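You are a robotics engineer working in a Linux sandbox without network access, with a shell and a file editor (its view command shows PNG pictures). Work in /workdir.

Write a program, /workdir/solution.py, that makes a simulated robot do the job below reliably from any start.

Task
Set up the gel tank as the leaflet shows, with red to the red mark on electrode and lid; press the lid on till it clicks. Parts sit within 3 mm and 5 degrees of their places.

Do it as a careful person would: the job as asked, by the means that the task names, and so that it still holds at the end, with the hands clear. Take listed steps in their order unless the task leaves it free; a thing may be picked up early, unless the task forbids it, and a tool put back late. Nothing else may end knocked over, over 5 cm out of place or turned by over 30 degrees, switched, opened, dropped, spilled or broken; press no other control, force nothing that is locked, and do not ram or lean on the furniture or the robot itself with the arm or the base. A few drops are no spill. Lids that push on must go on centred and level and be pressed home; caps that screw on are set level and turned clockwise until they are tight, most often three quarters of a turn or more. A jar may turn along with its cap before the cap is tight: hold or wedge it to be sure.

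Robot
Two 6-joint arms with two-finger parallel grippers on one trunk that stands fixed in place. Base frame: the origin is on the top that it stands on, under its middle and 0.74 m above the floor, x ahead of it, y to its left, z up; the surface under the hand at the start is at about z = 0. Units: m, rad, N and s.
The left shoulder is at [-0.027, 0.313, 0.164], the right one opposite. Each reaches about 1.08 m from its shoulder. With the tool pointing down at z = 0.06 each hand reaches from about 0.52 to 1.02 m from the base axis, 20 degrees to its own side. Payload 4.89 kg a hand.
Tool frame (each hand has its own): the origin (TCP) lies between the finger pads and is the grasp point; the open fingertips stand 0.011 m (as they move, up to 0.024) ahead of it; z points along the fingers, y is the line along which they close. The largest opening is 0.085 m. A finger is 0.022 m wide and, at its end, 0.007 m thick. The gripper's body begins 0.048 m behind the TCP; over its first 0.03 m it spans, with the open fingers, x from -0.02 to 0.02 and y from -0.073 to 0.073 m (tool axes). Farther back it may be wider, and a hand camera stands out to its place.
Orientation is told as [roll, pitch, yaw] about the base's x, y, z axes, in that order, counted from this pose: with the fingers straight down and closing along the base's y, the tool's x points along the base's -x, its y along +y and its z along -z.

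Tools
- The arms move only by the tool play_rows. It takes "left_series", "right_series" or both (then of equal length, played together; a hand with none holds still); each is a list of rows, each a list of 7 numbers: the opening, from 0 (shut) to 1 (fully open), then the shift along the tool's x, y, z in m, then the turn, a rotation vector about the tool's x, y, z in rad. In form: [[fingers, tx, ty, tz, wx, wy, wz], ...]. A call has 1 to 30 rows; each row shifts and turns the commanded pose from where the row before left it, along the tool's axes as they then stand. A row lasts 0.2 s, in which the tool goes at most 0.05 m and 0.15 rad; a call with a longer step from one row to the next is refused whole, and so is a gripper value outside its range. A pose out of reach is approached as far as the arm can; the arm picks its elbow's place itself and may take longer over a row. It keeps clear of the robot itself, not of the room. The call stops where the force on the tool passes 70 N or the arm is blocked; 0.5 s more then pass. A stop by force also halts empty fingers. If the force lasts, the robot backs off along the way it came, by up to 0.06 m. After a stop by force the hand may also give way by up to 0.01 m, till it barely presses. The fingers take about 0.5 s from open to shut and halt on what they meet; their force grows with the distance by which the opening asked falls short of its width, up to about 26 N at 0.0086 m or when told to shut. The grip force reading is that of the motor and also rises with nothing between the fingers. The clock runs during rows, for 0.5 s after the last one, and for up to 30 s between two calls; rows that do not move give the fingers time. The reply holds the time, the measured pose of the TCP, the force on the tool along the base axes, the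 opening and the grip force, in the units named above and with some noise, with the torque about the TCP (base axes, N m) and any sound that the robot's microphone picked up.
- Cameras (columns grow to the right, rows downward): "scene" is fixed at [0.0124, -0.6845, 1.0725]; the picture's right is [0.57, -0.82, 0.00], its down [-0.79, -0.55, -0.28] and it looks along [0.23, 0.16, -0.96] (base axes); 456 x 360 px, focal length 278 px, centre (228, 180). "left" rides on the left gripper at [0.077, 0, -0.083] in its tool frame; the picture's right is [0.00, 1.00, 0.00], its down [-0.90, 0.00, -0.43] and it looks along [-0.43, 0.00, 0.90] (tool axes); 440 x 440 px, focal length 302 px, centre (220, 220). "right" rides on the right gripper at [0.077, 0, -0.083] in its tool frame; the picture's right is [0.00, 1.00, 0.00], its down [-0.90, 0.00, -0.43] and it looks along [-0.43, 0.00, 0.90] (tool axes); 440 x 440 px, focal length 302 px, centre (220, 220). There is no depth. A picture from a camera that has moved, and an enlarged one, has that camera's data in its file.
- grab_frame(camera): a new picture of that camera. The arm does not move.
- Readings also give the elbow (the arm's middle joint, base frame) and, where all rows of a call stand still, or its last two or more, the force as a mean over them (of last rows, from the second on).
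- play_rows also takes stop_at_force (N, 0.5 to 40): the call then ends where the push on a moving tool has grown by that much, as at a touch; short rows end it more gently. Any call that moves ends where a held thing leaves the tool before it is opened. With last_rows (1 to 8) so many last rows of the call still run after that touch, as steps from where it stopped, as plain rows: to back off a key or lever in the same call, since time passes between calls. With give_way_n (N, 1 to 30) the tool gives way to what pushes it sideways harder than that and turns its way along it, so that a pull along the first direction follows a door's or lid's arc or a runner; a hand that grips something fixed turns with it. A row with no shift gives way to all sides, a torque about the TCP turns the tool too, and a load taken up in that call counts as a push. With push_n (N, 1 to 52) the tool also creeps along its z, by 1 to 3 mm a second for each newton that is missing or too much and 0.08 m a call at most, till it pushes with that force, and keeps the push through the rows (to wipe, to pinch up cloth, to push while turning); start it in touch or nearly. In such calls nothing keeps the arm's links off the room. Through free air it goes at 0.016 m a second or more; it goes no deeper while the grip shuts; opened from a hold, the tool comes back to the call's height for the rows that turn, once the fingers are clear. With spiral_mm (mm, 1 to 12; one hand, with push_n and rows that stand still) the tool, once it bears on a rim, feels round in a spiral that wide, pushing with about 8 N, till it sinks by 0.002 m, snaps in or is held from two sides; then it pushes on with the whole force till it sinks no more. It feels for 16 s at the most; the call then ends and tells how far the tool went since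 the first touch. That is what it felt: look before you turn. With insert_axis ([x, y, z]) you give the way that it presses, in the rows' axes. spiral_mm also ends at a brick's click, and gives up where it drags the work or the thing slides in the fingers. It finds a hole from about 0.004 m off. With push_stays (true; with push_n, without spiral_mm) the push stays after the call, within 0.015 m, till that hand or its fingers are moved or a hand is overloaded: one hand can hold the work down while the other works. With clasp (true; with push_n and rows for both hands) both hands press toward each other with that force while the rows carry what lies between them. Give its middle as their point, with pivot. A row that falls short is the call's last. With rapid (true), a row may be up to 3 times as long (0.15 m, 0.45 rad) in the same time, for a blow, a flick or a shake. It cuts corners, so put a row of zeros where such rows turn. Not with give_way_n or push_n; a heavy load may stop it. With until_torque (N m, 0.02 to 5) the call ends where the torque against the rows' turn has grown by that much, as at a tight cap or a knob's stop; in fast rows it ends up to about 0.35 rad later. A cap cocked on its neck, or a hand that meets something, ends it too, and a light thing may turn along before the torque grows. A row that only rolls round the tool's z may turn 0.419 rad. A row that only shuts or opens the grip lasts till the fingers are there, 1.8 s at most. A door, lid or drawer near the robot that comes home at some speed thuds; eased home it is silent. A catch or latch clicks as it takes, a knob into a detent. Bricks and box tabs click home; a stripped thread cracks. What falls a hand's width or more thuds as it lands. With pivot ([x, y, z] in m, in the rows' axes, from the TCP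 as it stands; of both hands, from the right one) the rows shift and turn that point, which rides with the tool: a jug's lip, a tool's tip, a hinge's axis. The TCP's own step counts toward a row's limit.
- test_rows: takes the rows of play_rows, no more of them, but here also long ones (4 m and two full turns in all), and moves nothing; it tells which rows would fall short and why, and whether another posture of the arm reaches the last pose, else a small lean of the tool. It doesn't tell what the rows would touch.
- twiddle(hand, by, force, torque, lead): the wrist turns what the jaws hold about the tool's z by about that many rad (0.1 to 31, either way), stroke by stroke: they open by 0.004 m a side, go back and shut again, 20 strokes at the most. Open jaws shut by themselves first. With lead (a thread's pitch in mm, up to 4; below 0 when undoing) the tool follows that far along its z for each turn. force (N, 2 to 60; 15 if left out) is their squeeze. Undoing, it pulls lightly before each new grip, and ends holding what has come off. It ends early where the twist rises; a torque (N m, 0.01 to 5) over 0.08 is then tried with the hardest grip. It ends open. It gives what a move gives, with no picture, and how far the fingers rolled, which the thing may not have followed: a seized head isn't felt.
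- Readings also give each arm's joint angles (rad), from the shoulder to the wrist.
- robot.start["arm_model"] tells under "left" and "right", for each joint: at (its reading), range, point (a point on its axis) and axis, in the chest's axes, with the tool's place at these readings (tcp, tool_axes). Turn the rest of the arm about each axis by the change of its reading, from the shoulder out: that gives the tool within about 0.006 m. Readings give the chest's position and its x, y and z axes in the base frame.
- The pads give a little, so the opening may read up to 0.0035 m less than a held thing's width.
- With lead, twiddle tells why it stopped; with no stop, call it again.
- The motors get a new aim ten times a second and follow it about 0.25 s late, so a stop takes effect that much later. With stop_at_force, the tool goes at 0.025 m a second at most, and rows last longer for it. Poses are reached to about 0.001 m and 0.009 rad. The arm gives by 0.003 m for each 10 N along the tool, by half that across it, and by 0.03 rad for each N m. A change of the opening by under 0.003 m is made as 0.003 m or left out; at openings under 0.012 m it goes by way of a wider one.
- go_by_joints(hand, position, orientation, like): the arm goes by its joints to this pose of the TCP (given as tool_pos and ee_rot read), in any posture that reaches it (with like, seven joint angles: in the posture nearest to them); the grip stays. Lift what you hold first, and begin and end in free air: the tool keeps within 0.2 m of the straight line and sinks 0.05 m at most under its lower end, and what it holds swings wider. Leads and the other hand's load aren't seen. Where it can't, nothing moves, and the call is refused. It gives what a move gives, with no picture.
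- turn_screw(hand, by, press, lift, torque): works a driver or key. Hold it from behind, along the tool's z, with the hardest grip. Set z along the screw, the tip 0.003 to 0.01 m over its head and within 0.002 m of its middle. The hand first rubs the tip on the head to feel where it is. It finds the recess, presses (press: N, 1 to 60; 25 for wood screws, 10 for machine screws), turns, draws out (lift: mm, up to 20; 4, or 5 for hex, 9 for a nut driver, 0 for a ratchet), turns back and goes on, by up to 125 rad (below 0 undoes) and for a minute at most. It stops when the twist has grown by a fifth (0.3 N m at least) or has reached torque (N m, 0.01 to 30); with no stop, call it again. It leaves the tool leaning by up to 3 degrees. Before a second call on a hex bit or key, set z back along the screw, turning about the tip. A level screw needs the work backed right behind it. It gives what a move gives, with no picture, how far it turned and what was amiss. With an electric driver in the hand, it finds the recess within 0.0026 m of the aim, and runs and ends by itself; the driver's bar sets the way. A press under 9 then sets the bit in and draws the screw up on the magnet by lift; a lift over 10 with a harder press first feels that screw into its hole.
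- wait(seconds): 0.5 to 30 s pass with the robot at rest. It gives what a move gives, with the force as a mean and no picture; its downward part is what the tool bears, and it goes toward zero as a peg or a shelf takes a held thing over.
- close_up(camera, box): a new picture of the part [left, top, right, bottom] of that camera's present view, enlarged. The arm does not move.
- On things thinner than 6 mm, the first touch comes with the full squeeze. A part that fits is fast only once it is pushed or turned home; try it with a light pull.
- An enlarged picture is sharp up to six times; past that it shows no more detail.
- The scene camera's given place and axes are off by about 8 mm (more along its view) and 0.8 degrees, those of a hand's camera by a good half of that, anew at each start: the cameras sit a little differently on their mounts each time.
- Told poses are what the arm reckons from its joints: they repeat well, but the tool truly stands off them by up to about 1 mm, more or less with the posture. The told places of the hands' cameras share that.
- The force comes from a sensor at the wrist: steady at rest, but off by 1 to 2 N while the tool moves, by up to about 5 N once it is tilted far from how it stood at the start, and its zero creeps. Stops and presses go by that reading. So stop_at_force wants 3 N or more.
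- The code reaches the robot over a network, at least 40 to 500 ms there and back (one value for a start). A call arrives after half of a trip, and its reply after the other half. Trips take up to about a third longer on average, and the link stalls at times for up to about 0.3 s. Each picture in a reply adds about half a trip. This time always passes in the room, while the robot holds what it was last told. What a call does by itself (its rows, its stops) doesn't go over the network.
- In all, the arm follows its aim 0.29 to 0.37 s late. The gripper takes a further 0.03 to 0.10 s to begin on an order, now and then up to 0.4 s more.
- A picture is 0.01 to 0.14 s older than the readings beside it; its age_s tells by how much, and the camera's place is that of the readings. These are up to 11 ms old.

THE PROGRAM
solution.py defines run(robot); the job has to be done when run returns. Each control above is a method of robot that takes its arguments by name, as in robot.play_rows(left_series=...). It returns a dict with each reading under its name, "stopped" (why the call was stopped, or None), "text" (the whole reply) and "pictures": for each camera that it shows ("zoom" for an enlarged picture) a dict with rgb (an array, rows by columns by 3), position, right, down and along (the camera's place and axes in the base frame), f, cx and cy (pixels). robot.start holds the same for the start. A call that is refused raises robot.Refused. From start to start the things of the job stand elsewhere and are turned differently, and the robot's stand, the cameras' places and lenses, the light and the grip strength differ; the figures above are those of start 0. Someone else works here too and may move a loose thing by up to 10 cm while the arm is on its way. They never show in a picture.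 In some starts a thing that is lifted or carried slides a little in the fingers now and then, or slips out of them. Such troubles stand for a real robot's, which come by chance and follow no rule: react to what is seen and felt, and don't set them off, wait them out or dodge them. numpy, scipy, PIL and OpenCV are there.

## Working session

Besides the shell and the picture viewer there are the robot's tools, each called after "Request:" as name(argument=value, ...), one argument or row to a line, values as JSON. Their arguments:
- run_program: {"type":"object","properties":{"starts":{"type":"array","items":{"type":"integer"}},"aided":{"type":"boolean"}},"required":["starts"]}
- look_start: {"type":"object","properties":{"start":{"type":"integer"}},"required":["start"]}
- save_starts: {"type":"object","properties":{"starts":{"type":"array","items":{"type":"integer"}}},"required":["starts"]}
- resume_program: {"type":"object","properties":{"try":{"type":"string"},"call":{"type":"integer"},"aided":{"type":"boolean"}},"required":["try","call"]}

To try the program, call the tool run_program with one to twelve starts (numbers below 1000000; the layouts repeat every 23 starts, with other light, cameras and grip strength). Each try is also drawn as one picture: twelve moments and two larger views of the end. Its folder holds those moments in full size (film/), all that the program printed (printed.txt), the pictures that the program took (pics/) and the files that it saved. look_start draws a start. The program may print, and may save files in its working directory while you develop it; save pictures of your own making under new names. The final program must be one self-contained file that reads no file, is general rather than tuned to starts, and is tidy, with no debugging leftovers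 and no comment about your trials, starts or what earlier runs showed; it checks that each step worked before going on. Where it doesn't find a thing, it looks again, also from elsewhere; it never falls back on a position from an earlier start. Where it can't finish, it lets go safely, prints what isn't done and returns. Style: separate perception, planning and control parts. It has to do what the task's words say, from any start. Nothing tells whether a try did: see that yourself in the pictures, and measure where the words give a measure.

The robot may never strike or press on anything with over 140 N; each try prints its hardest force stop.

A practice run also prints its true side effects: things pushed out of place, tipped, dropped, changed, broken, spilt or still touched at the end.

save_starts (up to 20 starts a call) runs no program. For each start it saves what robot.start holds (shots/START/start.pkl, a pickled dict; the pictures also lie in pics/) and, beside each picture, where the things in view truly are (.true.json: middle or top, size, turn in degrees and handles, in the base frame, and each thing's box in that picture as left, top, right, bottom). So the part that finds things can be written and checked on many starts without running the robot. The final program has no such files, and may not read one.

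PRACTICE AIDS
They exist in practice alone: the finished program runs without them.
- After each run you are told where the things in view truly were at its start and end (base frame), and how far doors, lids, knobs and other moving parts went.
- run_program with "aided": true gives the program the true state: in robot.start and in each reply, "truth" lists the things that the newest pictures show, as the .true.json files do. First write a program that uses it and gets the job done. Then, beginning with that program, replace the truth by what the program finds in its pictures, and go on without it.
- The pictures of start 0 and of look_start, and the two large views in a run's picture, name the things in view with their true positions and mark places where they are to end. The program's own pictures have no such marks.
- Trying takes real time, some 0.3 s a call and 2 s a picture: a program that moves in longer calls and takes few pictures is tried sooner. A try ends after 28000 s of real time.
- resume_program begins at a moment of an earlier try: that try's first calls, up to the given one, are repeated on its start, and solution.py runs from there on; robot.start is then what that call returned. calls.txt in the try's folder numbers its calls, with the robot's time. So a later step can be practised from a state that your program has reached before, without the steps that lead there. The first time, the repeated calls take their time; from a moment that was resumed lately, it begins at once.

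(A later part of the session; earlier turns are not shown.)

```bash
cd /workdir && cat src/35_scene.py && cat dev/env.py && cat dev/show.py
```

```text
@cache
def paint_spots(shape, channel):
    """Spots on a thing's faces of one colour, each with its normal times its weighted area."""
    rows = []
    for (middle, half), colour, weight in shape.paints:
        for axis, side in itertools.product(range(3), SIDES if colour == channel else ()):
            ticks = [np.linspace(-1, 1, 2 * int(np.ceil(h / 0.0035)) + 1)[1::2] for h in half]
            ticks[axis] = [side]
            spots = middle + half * np.array(list(itertools.product(*ticks)))
            area = 4 * weight * half.prod() / half[axis] / len(spots)
            rows.append(np.c_[spots, np.tile(side * area * np.eye(3)[axis], (len(spots), 1))])
    return np.vstack(rows)


class Colours:
    """Where pictures show a thing's colours, leaving out what other things account for."""

    def __init__(self, thing, pictures, others, channels=None):
        self.shape, self.views = SHAPES[thing], []
        for picture in pictures:
            depths = picture.depths(others)
            for channel in channels or dict.fromkeys(colour for _, colour, _ in self.shape.paints):
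                hulls = [carry(pose, corners(box + [[0], [1.5 * MM]])) for other, pose in others.items()
                         for box, colour, _ in SHAPES[other].paints if colour == channel]
                hulls += [carry(pose, SHAPES[other].hull) for other, pose in others.items() if other == "leaflet"]
                image = np.where(picture.cover(hulls), np.nan, picture.channel(channel))
                self.views.append((picture, depths, channel, image))

    def cover(self, poses):
        """For each pose, the painted area that shows its colour, and all of it that is in view."""
        found = due = 0.0
        for picture, depths, channel, image in self.views:
            spots = paint_spots(self.shape, channel)
            points = poses[:, None, :3, 3] + spots[:, :3] @ poses[:, :3, :3].transpose(0, 2, 1)
            areas = (spots[:, 3:] @ poses[:, :3, :3].transpose(0, 2, 1) * unit(picture.camera[:3, 3] - points)).sum(-1)
            pixels, depth = picture.project(points)
            values = sample(image, pixels)
            areas = np.where(np.isfinite(values) & (depth < sample(depths, pixels)), areas.clip(0), 0)
            found, due = found + (areas * np.nan_to_num(values)).sum(axis=1), due + areas.sum(axis=1)
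        return found, due

    def score(self, poses):
        found, due = self.cover(poses)
        lowest = (poses[:, 2, 3:] + poses[:, 2, :3] @ self.shape.hull.T).min(axis=1)
        return found - 0.5 * due + 0.1 * np.minimum(lowest + MM, 0)

    def clumps(self, middle, radius, count):
        """The points near the middle at which most pictures show a patch of the colours."""
        ticks = np.arange(-radius, radius, 0.006)
        grid = np.stack(np.meshgrid(middle[0] + ticks, middle[1] + ticks, np.arange(0.004, 0.1, 0.008)), axis=-1)
        grid, heat = grid.reshape(len(ticks), -1, 3), 0.0
        for picture, _, _, image in self.views:
            size, image = picture.focal / picture.project(middle)[1], np.nan_to_num(image)
            patches = cv2.GaussianBlur(image, (0, 0), 0.010 * size) - cv2.GaussianBlur(image, (0, 0), 0.035 * size)
            heat = heat + np.sqrt(np.nan_to_num(sample(patches, picture.project(grid)[0])).clip(0))
        grid, heat, found = grid.reshape(-1, 3), heat.ravel(), []
        while len(found) < count and heat.max() > 0.3:
            found.append(grid[heat.argmax()])
            heat[np.linalg.norm((grid - found[-1])[:, :2], axis=1) < 0.035] = 0
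        return found

    def poses_at(self, point, count, random):
        """Poses about a point that cover the colours best, found by trial and betterment."""
        middle = frame(self.shape.bounds[0])

        def scattered(poses, shift, turns):
            moves = np.tile(np.eye(4), (len(poses), 1, 1))
            moves[:, :3, :3] = Rotation.from_rotvec(turns).as_matrix()
            moves[:, :3, 3] = random.normal(0, shift, (len(poses), 3))
            return poses @ middle @ moves @ inverse(middle)

        poses = scattered(np.tile(frame(point) @ inverse(middle), (1200, 1, 1)), 0.005,
                          Rotation.random(1200, random).as_rotvec())
        poses = poses[np.argsort(-self.score(poses))[:16]]
        for size in np.geomspace(1, 0.08, 16):
            trials = np.repeat(poses, 24, axis=0)
            trials = scattered(trials, 0.005 * size, random.normal(0, 0.25 * size, (len(trials), 3)))
            trials = np.concatenate([poses[:, None], trials.reshape(len(poses), -1, 4, 4)], axis=1)
            scores = self.score(trials.reshape(-1, 4, 4)).reshape(len(poses), -1)
            poses = trials[np.arange(len(poses)), scores.argmax(axis=1)]
        return list(poses[np.argsort(-scores.max(axis=1))[:count]])


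def floor_under(thing, pose, places):
    """Height of the face under a part's middle: the bench, or the top of another thing."""
    hull, level = carry(pose, SHAPES[thing].hull), places["tank"][2, 3]
    spot = np.r_[hull[:, :2].mean(axis=0), hull[:, 2].min() + 0.004]
    for other, place in places.items():
        if other not in (thing, "leaflet"):
            depth = first_hit(SHAPES[other].solids, carry(inverse(place), spot), -place[2:3, :3], 0.0)[0]
            level = max(level, spot[2] - depth) if depth > 0 else level
    return level


def lying_flat(shape, pose, level):
    """The pose laid square on a level if it is nearly so, else None."""
    axis = np.abs(pose[2, :3]).argmax()
    up = pose[:3, axis] * np.sign(pose[2, axis])
    middle = frame(carry(pose, shape.bounds[0]))
    pose = middle @ twist_frame(np.r_[0, 0, 0, np.cross(up, (0, 0, 1))]) @ inverse(middle) @ pose
    height = carry(pose, shape.hull)[:, 2].min() - level
    return raised(pose, -height) if up[2] > np.cos(0.1) and abs(height) < 0.004 else None


class Scene:
    """What is known of the bench: where each thing is, and which parts sit in their seats."""

    def __init__(self):
        self.eye, self.places, self.seated = Eye(), {}, []

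    def besides(self, thing, pose=None):
        """The places of all other things; what sits in the tank goes along with a pose given for it."""
        others = {other: place for other, place in self.places.items() if other != thing}
        for part in self.seated if thing == "tank" and pose is not None else ():
            others[part] = pose @ inverse(self.places[thing]) @ others[part]
        return others

    def note(self, thing, pose):
        self.places.update(self.besides(thing, pose) | {thing: pose})

    def accept(self, thing, sighting, leeway=0.0):
        sure = sighting.support > SHAPES[thing].sure - leeway and sighting.count >= 15
        if sure:
            self.note(thing, sighting.pose)
        return sure

    def confirm(self, thing, pictures, spread):
        """Measures a thing anew about its known place; False if it does not show there."""
        return self.accept(thing, fit(thing, self.places[thing], pictures, spread, self.besides(thing)))

    def red_end_first(self, thing, pose, pictures):
        """The tank's or the lid's pose with x toward its red mark; None if that does not show."""
        poses = np.array([pose, pose @ HALF_TURN])
        others = {other: place for other, place in self.besides(thing).items() if other not in self.seated}
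        found, due = Colours(thing, pictures, others, ["red"]).cover(poses)
        shares = found / (due + 3e-5)
        return poses[shares.argmax()] if shares.max() > 0.15 + 2 * shares.min() else None

    def calibrate(self, pictures):
        """Learns how the camera sits, and which way round the tank stands."""
        sighting = calibrate(self.eye, self.places["tank"], pictures, {})
        pose = self.red_end_first("tank", sighting.pose, pictures)
        if pose is None or sighting.support < 0.65:
            return False
        self.places["tank"], self.eye.slack = pose, MM
        return True

    def upright_guesses(self, thing, pictures, middle, radius):
        """Likely places of a thing that stands upright, and the size of the cells that they lie in."""
        cell = np.clip(np.linalg.norm(SHAPES[thing].bounds[1, :2]) / 34, 0.003, 0.008)
        others = {other: pose for other, pose in self.besides(thing).items()
                  if thing != "tank" or other not in self.seated}
        return Bench(pictures, middle, radius, cell, others).search(thing, 4), cell

    def find(self, thing, pictures, middle, radius, leeway=0.0):
        """Looks for a thing that stands upright on the bench; with leeway, a fair likeness will do."""
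        guesses, cell = self.upright_guesses(thing, pictures, middle, radius)
        found = [(score, fit(thing, pose, pictures, flat(1.3 * cell, 0.04), self.besides(thing, pose),
                             give=GIVE + 0.17 * self.eye.slack))
                 for score, pose in guesses if score >= SHAPES[thing].enough * (1 - leeway)]
        if not found:
            return False
        _, best = max(found, key=lambda pair: pair[0] * pair[1].support * np.sqrt(min(pair[1].count, 150)))
        if thing in ("tank", "lid") and self.eye.slack <= MM:
            best.pose = self.red_end_first(thing, best.pose, pictures)
        return best.pose is not None and self.accept(thing, best, leeway)

    def fill_rack(self, rack, pictures):
        """Tells which part stands in which of a rack's slots; False if they don't show there."""
        slots, height, parts = RACKS[rack]
        poses = [self.places[rack] @ frame((x * MM, 0.0, height * MM)) for x in slots]
        sightings = [[fit(part, pose, pictures, flat(0.002, 0.02), self.places) for pose in poses] for part in parts]
        supports = np.array([[sighting.support for sighting in row] for row in sightings])
        pairs = list(zip(*linear_sum_assignment(supports, maximize=True)))
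        if sorted(supports[pair] for pair in pairs)[1] < 0.5:
            return False
        shift = frame(np.median([(sightings[i][j].pose - poses[j])[:3, 3] for i, j in pairs], axis=0))
        self.places[rack] = shift @ self.places[rack]
        self.places.update({parts[i]: shift @ poses[j] for i, j in pairs})
        return True

    def hunt(self, thing, pictures, middle, radius):
        """Looks for a part that may lie in any attitude, anywhere about the middle."""
        shape, others, random = SHAPES[thing], self.besides(thing), np.random.default_rng(0)
        guesses = [self.places[thing], seat_of(thing, self.places["tank"])]

        def ranked(poses):
            sightings = (fit(thing, pose, pictures, loose(0.004, 0.08), others) for pose in poses)
            return sorted(sightings, key=lambda sighting: (0.2 - sighting.support) * sighting.count ** 0.5)

        if shape.probes:
            guesses += [pose for _, pose in self.upright_guesses(thing, pictures, middle, radius)[0]]
        if shape.paints:
            colours = Colours(thing, pictures, others)
            guesses += [pose for point in colours.clumps(middle, radius, 4)
                        for pose in colours.poses_at(point, 4, random)]
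        best = ranked(guesses)[:3]
        best += ranked(sighting.pose @ fall for sighting in best for fall in shape.falls)
        return self.accept(thing, max(best, key=lambda sighting: (sighting.support - 0.4) * sighting.count))

    def settle(self, thing, pictures):
        """Measures a part that may lie askew, from several sides."""
        others = self.besides(thing)
        askew = fit(thing, self.places[thing], pictures, loose(0.002, 0.04), others)
        pose = lying_flat(SHAPES[thing], askew.pose, floor_under(thing, askew.pose, self.places))
        square = askew if pose is None else fit(thing, pose, pictures, flat(MM, 0.02), others)
        return self.accept(thing, square if square.support > askew.support - 0.07 else askew)

    def in_hand(self, thing, pinch, guess, pictures):
        """Measures a held part, which may have slid or swung between the pads."""
        closing = guess[:3, pinch.axis]
        level = unit(np.cross(closing, (0, 0, 1)))
        spreads = [(0.002, 0.0012, 0.005, 0.006, 0.02, 0.006), (0.002, 0.002, 0.002, 0.006, 0.02, 0.006),
                   (0.003, 0.0015, 0.006, 0.006, 0.03, 0.006), (0.006, 0.001, 0.009, 0.01, 0.12, 0.01)]
        return fit_near_or_far(thing, guess, pictures, spreads, self.besides(thing),
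                               np.c_[level, closing, np.cross(level, closing)], 0.025 if SHAPES[thing].small else 0.07)

    def tank_below(self, thing, pose, picture):
        """Measures the tank past a part that is held over it."""
        others = self.besides("tank") | ({} if SHAPES[thing].clear else {thing: pose})
        spreads = flat(0.0008, 0.004), flat(0.003, 0.015)
        return fit_near_or_far("tank", self.places["tank"], [picture], spreads, others)

    def due(self):
        """The loose parts of the first step that is not done."""
        left = [[thing for thing in step if thing not in self.seated] for step in STEPS]
        return next(filter(None, left), [])

    def sits(self, thing):
        """Whether the part's known place is its seat."""
        shape = SHAPES[thing]
        middle, seat = frame(shape.bounds[0]), seat_of(thing, self.places["tank"])
        misses = [apart(self.places[thing] @ middle, pose @ middle) for pose in shape.alike(seat)]
        return any(distance < 0.003 and angle < 0.06 for distance, angle in misses)

    def bare(self, pictures, middle):
        """A test for points at which the pictures show nothing but the bench."""
        bench = Bench(pictures, middle, 0.6, 0.005, {})
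        empty = (np.abs(bench.map("light", 0.0)) < 0.3) & (bench.map("warm", 0.0) < 0.025)

        def test(points):
            cells = (points[:, :2] - bench.grid[0, 0]) / bench.cell
            return sample(empty.astype(np.float32), cells[None, :, ::-1]) > 0.9
        return test
import sys,time,pickle,glob;sys.path.insert(0,'/workdir/dev')
from logs import *
from mont import mont
for f in sorted(glob.glob('/workdir/src/*.py')):
    if int(f.split('/')[-1][:2])<=UPTO: exec(compile(open(f).read(),f,'exec'))
np.set_printoptions(precision=2,suppress=True,linewidth=220)
NAMES={'gel tank':'tank','gel carrier':'carrier','black electrode plate':'black electrode','red electrode plate':'red electrode','purple well comb':'purple comb','yellow well comb':'yellow comb','green well comb':'green comb','safety lid':'lid','gel tank leaflet':'leaflet'}
ST0=pickle.load(open('/workdir/shots/0/start.pkl','rb'));ARMS={h:Arm(h,ST0) for h in('left','right')}
def toolof(r,h): return frame(r[h+'_tool_pos'],Rotation.from_euler('xyz',r[h+'_ee_rot']).as_matrix()@DOWN)
def picture(e,eye):
    r=e['readings'];h=e['cam'];o='left' if h=='right' else 'right'
    b=ARMS[h].body(np.delete(r[h+'_joint angles'],2),.085);c=ARMS[o].body(np.delete(r[o+'_joint angles'],2),.085)
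    B=join(b['foot'],b['upper'],*c.values())
    return Picture(e['pic'],eye,toolof(r,h),r[h+'_finger_gap'],(B[0][0],B[1]))
def draw(p,things,outl=None,scale=1):
    im=p.rgb[...,::-1].copy();im[p.blind]=im[p.blind]//2+np.uint8([60,0,0])
    im=cv2.resize(im,None,fx=scale,fy=scale,interpolation=cv2.INTER_CUBIC)
    for t,pose in things.items():
        o=trace(p,SHAPES[t],pose,{k:v for k,v in things.items() if k!=t},.001)
        if o is None: continue
        v,m=agreement(o.steps,o.weights,1.5*o.blur)
        for q,w in zip(o.pixels,v):
            cv2.circle(im,tuple((((q+.5)*scale-.5)*16).round().astype(int)),12,(0,255,0) if w>.5 else (0,255,255) if w>.2 else (0,0,255),-1,cv2.LINE_AA,4)
    return im
def err(a,b,sym=False):
    d=inverse(b)@a;y=np.degrees(yaw_of(d))
    if sym: y=(y+90)%180-90
    return np.r_[d[:3,3]*1e3,y]
def pic(e):
    eye=Eye();eye.whites,eye.mount,eye.slack=e['whites'],e['mount'],e['slack'];T=e['told']
    shot=dict(rgb=cv2.imdecode(e['jpg'],1),f=e['focal'],cx=e['centre'][0]+.5,cy=e['centre'][1]+.5,position=T[:3,3],right=T[:3,0],down=T[:3,1],along=T[:3,2])
    return Picture(shot,eye,e['tool'],e['gap'],e['body'],e.get('load',()))
def scene_of(e):
    s=Scene();s.eye=pic(e).eye;s.places.update(e['places']);s.seated=list(e['seated']);return s
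UPTO=60;exec(open('/workdir/dev/env.py').read())
L=load(sys.argv[1]);ims=[]
for i in eval(sys.argv[2]):
    e=L[i];p=pic(e);T=dict(L[min(i+1,len(L)-1)]['places'])
    if e['hold']: T[e['hold'][0]]=e['tool']@e['hold'][1]
    im=draw(p,T if len(sys.argv)<6 else {},scale=440/p.rgb.shape[0]*float(sys.argv[4]) if len(sys.argv)>4 else 440/p.rgb.shape[0])
    cv2.putText(im,f"{i} {e['tag']}",(3,14),0,0.45,(0,0,255),1);ims.append(im)
mont(ims,int(sys.argv[3]) if len(sys.argv)>3 else 4,'/workdir/dev/m.png')
```

```bash
cd /workdir && cat src/30_perception.py
```

```text
# ---------------------------------------------------------------------------
# Perception
# ---------------------------------------------------------------------------

HUES = {"red": (-2, 11), "orange": (21, 10), "yellow": (46, 13), "green": (143, 24),
        "blue": (214, 14), "purple": (273, 24)}          # middle and half width, in degrees
CONTRASTS = {"light": 0.10, "dark": 0.35, "warm": 0.025}  # a clear step; 0.5 for the hues
GIVE = 0.3 * MM         # by how much a true edge may be off its model


def camera_frame(shot):
    return frame(shot["position"], np.c_[shot["right"], shot["down"], shot["along"]])


def bench_white(rgb):
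    """The colour of the bare bench: that of the picture's smooth and brighter parts."""
    image = cv2.GaussianBlur(rgb.astype(np.float32), (0, 0), 2)
    light = np.log(image.mean(axis=2) + 5)
    busy = cv2.GaussianBlur(np.abs(light - cv2.GaussianBlur(light, (0, 0), 4)), (0, 0), 6)
    return np.median(image[(busy <= np.percentile(busy, 50)) & (light >= np.percentile(light, 35))], axis=0)


def finger_hulls(gap):
    """Corners of convex pieces that cover the fingers, in the tool's frame."""
    half, tip, hulls = gap / 2 / MM, finger_reach(gap) / MM, [corners(block(20, 40, (-80, -54)))]
    for s in SIDES:
        knuckle = corners(block(14, (s * (half + 2), s * (half + 21)), (tip - 56, tip - 38)))
        hulls += [corners(block(11, (s * half, s * (half + 7)), (tip - 38, tip - 1))),
                  np.vstack([knuckle, corners(block(12, (s * (half + 2), s * (half + 14)), (tip - 36, tip - 15)))]),
                  np.vstack([knuckle, corners(block(19, (s * 10, s * 68), (-80, -58)))])]
    return hulls


def sample(image, pixels):
    """The image at these pixels (rows by columns by 2); NaN outside it."""
    return cv2.remap(image, pixels.astype(np.float32), None, cv2.INTER_LINEAR, borderValue=(np.nan,) * 4)


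def first_hit(boxes, eye, rays, inset=0.4 * MM):
    """After how many of its lengths each ray from the eye enters one of the boxes."""
    boxes, rays = np.array(boxes), rays[:, None] + 1e-9
    middle = (boxes[:, 0] - eye) / rays
    half = np.maximum(boxes[:, 1] - inset, 0) / np.abs(rays)
    enter, leave = (middle - half).max(axis=2), (middle + half).min(axis=2)
    return np.where((enter < leave) & (leave > 0), enter, np.inf).min(axis=1)


def hidden_by(boxes, eye, points):
    return first_hit(boxes, eye, points - eye) < 1


class Eye:
    """What is learnt about a camera: its white, and how it truly sits on its mount."""

    def __init__(self):
        self.whites, self.mount = [], np.eye(4)
        self.slack = 0.010      # how far off the mount may still be

    @property
    def white(self):
        return np.median(self.whites, axis=0).astype(np.float32)


class Picture:
    """A hand camera's picture, with the pose of the hand, its load and the robot's body at that time."""

    def __init__(self, shot, eye, tool, gap, body, load=()):
        self.rgb, self.focal, self.eye = shot["rgb"], shot["f"], eye
        self.centre = np.array([shot["cx"], shot["cy"]]) - 0.5
        self.told = camera_frame(shot)
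        self.tool, self.gap, self.body, self.load = tool, gap, body, load
        self.channels = {}

    @property
    def camera(self):
        return self.told @ self.eye.mount

    def project(self, points, mount=None):
        """Pixels and depths of points given in the base frame."""
        local = carry(inverse(self.camera if mount is None else self.told @ mount), points)
        depth = np.maximum(local[..., 2], 0.01)
        return self.centre + self.focal * local[..., :2] / depth[..., None], depth

    @cached_property
    def rays(self):
        """The way that each pixel looks, in the camera's frame and 1 m long along its axis."""
        pixels = np.dstack(np.indices(self.rgb.shape[:2])[::-1])
        return np.dstack([(pixels - self.centre) / self.focal, np.ones(self.rgb.shape[:2])]).astype(np.float32)

    def cover(self, hulls):
        """Mask of the pixels that convex pieces take up."""
        mask = np.zeros(self.rgb.shape[:2], np.uint8)
        for hull in hulls:
            pixels, depth = self.project(hull)
            if depth.max() > 0.03:
                cv2.fillConvexPoly(mask, cv2.convexHull(pixels.clip(-2e4, 2e4).round().astype(np.int32)), 1)
        return mask

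    @cached_property
    def blind(self):
        """Mask of the pixels that show the robot itself or its load."""
        mask = self.cover([carry(self.tool, hull) for hull in [*finger_hulls(self.gap), *self.load]])
        size = 2 * int(self.eye.slack * self.focal / 0.12) + 1
        mask = cv2.dilate(mask, cv2.getStructuringElement(cv2.MORPH_ELLIPSE, (size, size)))
        centres, radii = carry(inverse(self.camera), self.body[0]), self.body[1]
        distances = np.linalg.norm(centres, axis=1)
        limits = np.sqrt(np.maximum(distances ** 2 - radii ** 2, 1e-6))
        return (mask > 0) | (unit(self.rays) @ centres.T.astype(np.float32) > limits).any(axis=2)

    def channel(self, name):
        """A map of brightness or of one colour; NaN where the robot is in the way."""
        if name not in self.channels:
            blur = 1.5 if name == "warm" else 0.7
            image = cv2.GaussianBlur(self.rgb.astype(np.float32), (0, 0), blur) / self.eye.white
            if name in HUES:
                hue, saturation, value = cv2.split(cv2.cvtColor(image, cv2.COLOR_RGB2HSV))
                middle, half = HUES[name]
                window = np.clip((half - np.abs((hue - middle + 180) % 360 - 180)) / 6 + 0.5, 0, 1)
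                strength = saturation * value / (value + 0.06) * (1.8 if name == "blue" else 1.0)
                result = window * np.clip((strength - 0.18) / 0.22, 0, 1)
            elif name == "black":
                result = np.clip((0.5 - image.max(axis=2)) / 0.15, 0, 1)
            elif name == "warm":
                result = np.clip((image[..., 0] - image[..., 2]) / (image.sum(axis=2) + 0.3), -0.02, 0.08)
            elif name == "colour":
                result = image
            else:
                result = np.log(image.mean(axis=2) + 0.08) * (-1 if name == "dark" else 1)
            result[self.blind] = np.nan
            self.channels[name] = result.astype(np.float32)
        return self.channels[name]

    @cached_property
    def grain(self):
        """Size of the chance steps in brightness from one pixel to the next."""
        return np.nanmedian(np.abs(np.diff(self.channel("colour"), axis=1)))

    def depths(self, things):
        """How far along the view the nearest of the things lies at each pixel, 9 m at most."""
        depths = np.full(self.rgb.shape[:2], 9.0, np.float32)
        for thing, pose in things.items():
            shape, camera = SHAPES[thing], inverse(pose) @ self.camera
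            if shape.hides:
                mask = self.cover([carry(pose, shape.hull)]) > 0
                hits = first_hit(shape.solids, camera[:3, 3], self.rays[mask] @ camera[:3, :3].T)
                depths[mask] = np.minimum(depths[mask], hits)
        return depths

    def open_to(self, points, others):
        """Which points are in the picture and hidden neither by the robot nor by other things."""
        pixels, depth = self.project(points)
        seen = np.isfinite(sample(self.channel("light"), pixels[None])[0]) & (depth > 0.03)
        for thing, pose in others.items():
            if seen.any() and SHAPES[thing].hides:
                local = inverse(pose)
                seen[seen] = ~hidden_by(SHAPES[thing].solids, carry(local, self.camera[:3, 3]),
                                        carry(local, points[seen]))
        return seen


@dataclass
class Outline:
    """A thing's edge points in one picture, and the steps in brightness found beside them."""
    points: np.ndarray      # in the thing's frame
    pixels: np.ndarray
    normals: np.ndarray
    moves: np.ndarray       # pixels along the normal for each m that the point moves
    blur: np.ndarray        # pixels by which a true edge may be off
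    steps: np.ndarray       # pixels along the normal to the likeliest steps
    weights: np.ndarray


def steps_beside(picture, pixels, normals, channels, reach):
    """Offsets and weights of the five best steps along each normal at which its channel falls."""
    offsets = np.arange(-reach - 3, reach + 4)
    grid = pixels[:, None] + offsets[:, None] * normals[:, None]
    sideways = 1.5 * normals[:, None, ::-1] * (1, -1)

    def profiles(channel, rows):
        return sum(sample(picture.channel(channel), grid[rows] + k * sideways[rows]) for k in (-1, 0, 1)) / 3

    colours = profiles("colour", slice(None))
    slopes = np.sqrt(((colours[:, 1:-3] - colours[:, 3:-1]) ** 2).mean(axis=2))
    before, here, after = slopes[:, :-2], slopes[:, 1:-1], slopes[:, 2:]
    strength = here / (0.025 * (colours[:, 3:-3].mean(axis=2) + 0.08) + 2.5 * picture.grain)
    weights = np.where((here > before) & (here >= after), strength ** 3 / (1 + strength ** 3), 0)
    for name in set(CHANNELS[index] for index in channels) - {"any"}:
        rows = channels == CHANNELS.index(name)
        profile = profiles(name, rows)
        fall = np.nan_to_num(profile[:, :-6] - profile[:, 6:]) / CONTRASTS.get(name, 0.5)
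        weights[rows] *= np.clip(2 * fall, 0, 1)
    places = offsets[3:-3] + np.where(weights > 0, (after - before) / (4 * here - 2 * (before + after) + 1e-9), 0)
    best = np.argsort(-weights * (1 + 0.01 * np.nan_to_num(strength)), axis=1)[:, :5]
    return np.take_along_axis(places, best, axis=1), np.take_along_axis(weights, best, axis=1)


def trace(picture, shape, pose, others, reach, give=GIVE):
    """Looks for the edges of a thing within reach (m) of where the pose has them; None if unseen."""
    eye = carry(inverse(pose), picture.camera[:3, 3])
    points, first, second = shape.edges[:, :3], shape.edges[:, 3:6], shape.edges[:, 6:9]
    view = unit(eye - points)
    facing = np.array([(first * view).sum(axis=1), (second * view).sum(axis=1)])
    across = np.cross(view, unit(np.cross(first, second)))
    rim = facing.min(axis=0) < 0.02
    channels = np.where(rim, shape.edges[:, 9], shape.edges[:, 10]).astype(int)
    keep = (facing.max(axis=0) > 0.08) & (channels > 0) & (np.linalg.norm(across, axis=1) > 0.35)
    keep[keep] = ~hidden_by(shape.solids, eye, points[keep])
    keep[keep] = picture.open_to(carry(pose, points[keep]), others) if keep.any() else []
    if keep.sum() < 6:
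        return None
    across = unit(across * np.sign((across * (first + second)).sum(axis=1))[:, None])
    points = points + shape.edges[:, 11:] * np.where(rim[:, None], across - first - second, -0.3 * (first + second))
    across = across[keep] @ pose[:3, :3].T
    channels = channels[keep]
    spots = carry(pose, points[keep])
    pixels, depth = picture.project(spots)
    tangents = unit(picture.project(spots + MM * np.cross(first, second)[keep] @ pose[:3, :3].T)[0] - pixels)
    normals = tangents[:, ::-1] * (1, -1)
    outward = ((picture.project(spots + MM * across)[0] - pixels) * normals).sum(axis=1) / MM
    normals *= np.sign(outward)[:, None]
    reach = int(np.clip(reach * picture.focal / np.median(depth), 2, 70))
    return Outline(points[keep], pixels, normals, across * np.abs(outward)[:, None],
                   np.hypot(0.6, give * outward), *steps_beside(picture, pixels, normals, channels, reach))


def agreement(misses, weights, width):
    """Weight and miss of the step that suits each edge point best."""
    votes = weights * np.exp(-0.5 * (misses / width[:, None]) ** 2)
    best = votes.argmax(axis=-1)[..., None]
    return np.take_along_axis(votes, best, -1)[..., 0], np.take_along_axis(misses, best, -1)[..., 0]


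@dataclass
class Sighting:
    pose: np.ndarray
    support: float = 0.0    # share of the edge points in view that the pictures bear out
    count: int = 0          # number of those points
    outlines: list = ()


def fit(thing, guess, pictures, spread, others, axes=np.eye(3), give=GIVE):
    """Fits a thing's edges to pictures; spread is the guess's doubt along and about the axes."""
    shape, spread = SHAPES[thing], np.array(spread, float)
    hub = frame(carry(guess, shape.bounds[0]), axes)
    radius = np.linalg.norm(shape.bounds[1])
    reach = 2.5 * np.hypot(spread[:3].max(), 0.7 * radius * spread[3:].max())
    random = np.random.default_rng(0)
    twist, pose = np.zeros(6), guess
    for stage in range(3):
        within = (reach, 0.002 + 3 * give, 0.0006 + 3 * give)[stage]
        outlines = [trace(picture, shape, pose, others, within, give) for picture in pictures]
        found = [outline for outline in outlines if outline]
        if not found:
            return Sighting(guess)
        points, moves, blur, steps, weights = (np.concatenate([getattr(o, key) for o in found])
                                               for key in ("points", "moves", "blur", "steps", "weights"))
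        arms, moves = carry(inverse(hub) @ pose, points), moves @ axes
        slope = np.c_[moves, np.cross(arms, moves)] * spread
        doubt = np.linalg.norm(slope, axis=1)
        start = twist / spread
        trial = start + np.r_[np.zeros((1, 6)), 1.2 * random.normal(size=(0 if stage else 48, 6))]
        share = min(0.25, 40 / len(points))     # points on one edge tell much the same
        for loose in (0.5, 0.35, 0.25, 0.15, 0.1, 0.05, 0.02, 0, 0) if stage == 0 else (0, 0, 0, 0):
            width = np.hypot(1.5 * blur, loose * doubt)
            votes, misses = agreement(steps - ((trial - start) @ slope.T)[..., None], weights, width)
            pull = share * votes / width ** 2 * 2.25
            trial += np.linalg.solve((pull[:, None] * slope.T) @ slope + np.eye(6),
                                     ((pull * misses) @ slope - trial)[..., None])[..., 0]
        best = np.argmax(share * 2.25 * votes.sum(axis=1) - 0.5 * (trial ** 2).sum(axis=1))
        twist = trial[best] * spread
        pose = hub @ twist_frame(twist) @ inverse(hub) @ guess
    return Sighting(pose, float(votes[best].mean()), len(points), outlines)


def fit_near_or_far(thing, guess, pictures, spreads, others, axes=np.eye(3), lead=0.07):
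    """Fits with the first of several doubts, unless another suits the pictures better by the lead."""
    near, *rest = (fit(thing, guess, pictures, spread, others, axes) for spread in spreads)
    far = max(rest, key=lambda sighting: sighting.support)
    return far if far.support > near.support + lead else near


def flat(shift, turn):
    """The doubt about a thing that stands level."""
    return shift, shift, 0.3 * MM, 0.001, 0.001, turn


def loose(shift, turn):
    return (shift,) * 3 + (turn,) * 3


def calibrate(eye, tank, pictures, others):
    """Finds how the camera sits on its mount, and the tank's place, from several sides."""
    state = np.zeros(10)
    scale = np.array([0.006] * 3 + [0.012] * 3 + [0.02, 0.02, 0.0007, 0.1])

    def unpack(values):
        return twist_frame(values[:6]), tank @ flat_frame(values[6], values[7], values[9], values[8])

    def residuals(scaled, matches):
        mount, pose = unpack(scaled * scale)
        return np.concatenate([3 * scaled] + [
            weight * ((picture.project(carry(pose, points), mount)[0] - targets) * normals).sum(axis=1)
            for picture, points, targets, normals, weight in matches])

    for spread in ((0.009, 0.009, 0.006, 0.02, 0.02, 0.04), loose(0.003, 0.01), loose(0.001, 0.004)):
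        eye.mount, pose = unpack(state)
        matches = []
        for picture in pictures:
            sighting = fit("tank", pose, [picture], spread, others)
            if sighting.support > 0.4:
                outline = sighting.outlines[0]
                votes, misses = agreement(outline.steps, outline.weights, 2 * outline.blur)
                matches.append((picture, outline.points, outline.pixels + misses[:, None] * outline.normals,
                                outline.normals, np.sqrt(votes) / outline.blur))
        state = scale * least_squares(residuals, state / scale, args=(matches,), loss="soft_l1", f_scale=2).x
    eye.mount, pose = unpack(state)
    return fit("tank", pose, pictures, flat(0.5 * MM, 0.003), others)


class Bench:
    """The bench as seen from above, put together from pictures, in square cells."""

    def __init__(self, pictures, middle, radius, cell, others):
        self.pictures, self.cell, self.maps = pictures, cell, {}
        ticks = np.arange(-radius, radius + cell, cell)
        self.grid = np.dstack(np.meshgrid(middle[0] + ticks, middle[1] + ticks, indexing="ij"))
        hulls = [carry(pose, SHAPES[thing].hull) for thing, pose in others.items()]
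        self.masks = [picture.cover(hulls) for picture in pictures]

    def map(self, channel, height):
        if (channel, height) not in self.maps:
            points = np.dstack([self.grid, np.full(self.grid.shape[:2], height)])
            total, weight = 0, 0
            for picture, mask in zip(self.pictures, self.masks):
                pixels, depth = picture.project(points)
                image = np.where(mask, np.nan, picture.channel(channel))
                size = self.cell * picture.focal / max(picture.camera[2, 3], 0.1)
                values = sample(cv2.GaussianBlur(image, (0, 0), 0.3 * size), pixels)
                steep = unit(picture.camera[:3, 3] - points)[..., 2].clip(0) ** 10 / depth ** 2
                known = np.isfinite(values) & (depth > 0.03)
                total, weight = total + np.where(known, values * steep, 0), weight + known * steep
            self.maps[channel, height] = (total / np.where(weight > 0, weight, np.nan)).astype(np.float32)
        return self.maps[channel, height]

    def search(self, thing, count):
        """The likeliest places of a thing that stands upright, as (score, pose)."""
        shape, size = SHAPES[thing], len(self.grid)
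        spots = np.array([(inside, outside) for _, inside, outside in shape.probes]) * MM
        extent = np.linalg.norm(spots[..., :2], axis=-1).max()
        pad = int(extent / self.cell) + 2
        padded = cache(lambda channel, height: np.pad(self.map(channel, height), pad, constant_values=np.nan)
                       / np.float32(CONTRASTS.get(channel, 0.5)))
        best, heading = np.full((size, size), -np.inf, np.float32), np.zeros((size, size))
        for yaw in np.arange(0, np.pi * (1 if shape.twins else 2), 1.5 * self.cell / extent):
            cells = pad + np.round(spots @ rot(2, yaw).T / self.cell).astype(int)
            score = np.zeros((size, size), np.float32)
            for (channel, *_), spot, cell in zip(shape.probes, spots, cells):
                inside, outside = (padded(channel, round(z, 4))[i:i + size, j:j + size]
                                   for z, (i, j, _) in zip(spot[:, 2], cell))
                score += cv2.patchNaNs(np.clip(inside - outside, -1, 1), 0)
            heading[score > best] = yaw
            best = np.maximum(best, score)
        found = []
        for _ in range(count):
            i, j = np.unravel_index(best.argmax(), best.shape)
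            found.append((best[i, j], flat_frame(*self.grid[i, j], heading[i, j])))
            best[np.linalg.norm(self.grid - self.grid[i, j], axis=2) < 0.25 * extent] = -np.inf
        return found
```

```bash
cd /workdir && export OMP_NUM_THREADS=1 OPENBLAS_NUM_THREADS=1 && python3 dev/show.py 021_start162 "list(range(0,5))+list(range(12,23))" 4 0.9 && grep -n "lid\|carrier" runs/021_start162/trace.txt | cut -c1-900 | tail -3
```

```text
44: 169.4 END [('tank', [0.0, 0.0, 24.0], 0.0, 0), ('carrier', [24.0, 152.0, 18.0], 30.0, 0), ('black electrode', [172.0, 375.0, 38.0], -88.0, 0), ('red electrode', [174.0, 333.0, 38.0], -88.0, 0), ('gate', [175.0, 291.0, 25.0], -88.0, 0), ('gate', [177.0, 249.0, 25.0], -88.0, 0), ('green comb', [86.0, -293.0, 28.0], -88.0, 0), ('purple comb', [84.0, -252.0, 28.0], -88.0, 0), ('lid', [289.0, -300.0, 32.0], 48.0, 0)]
```

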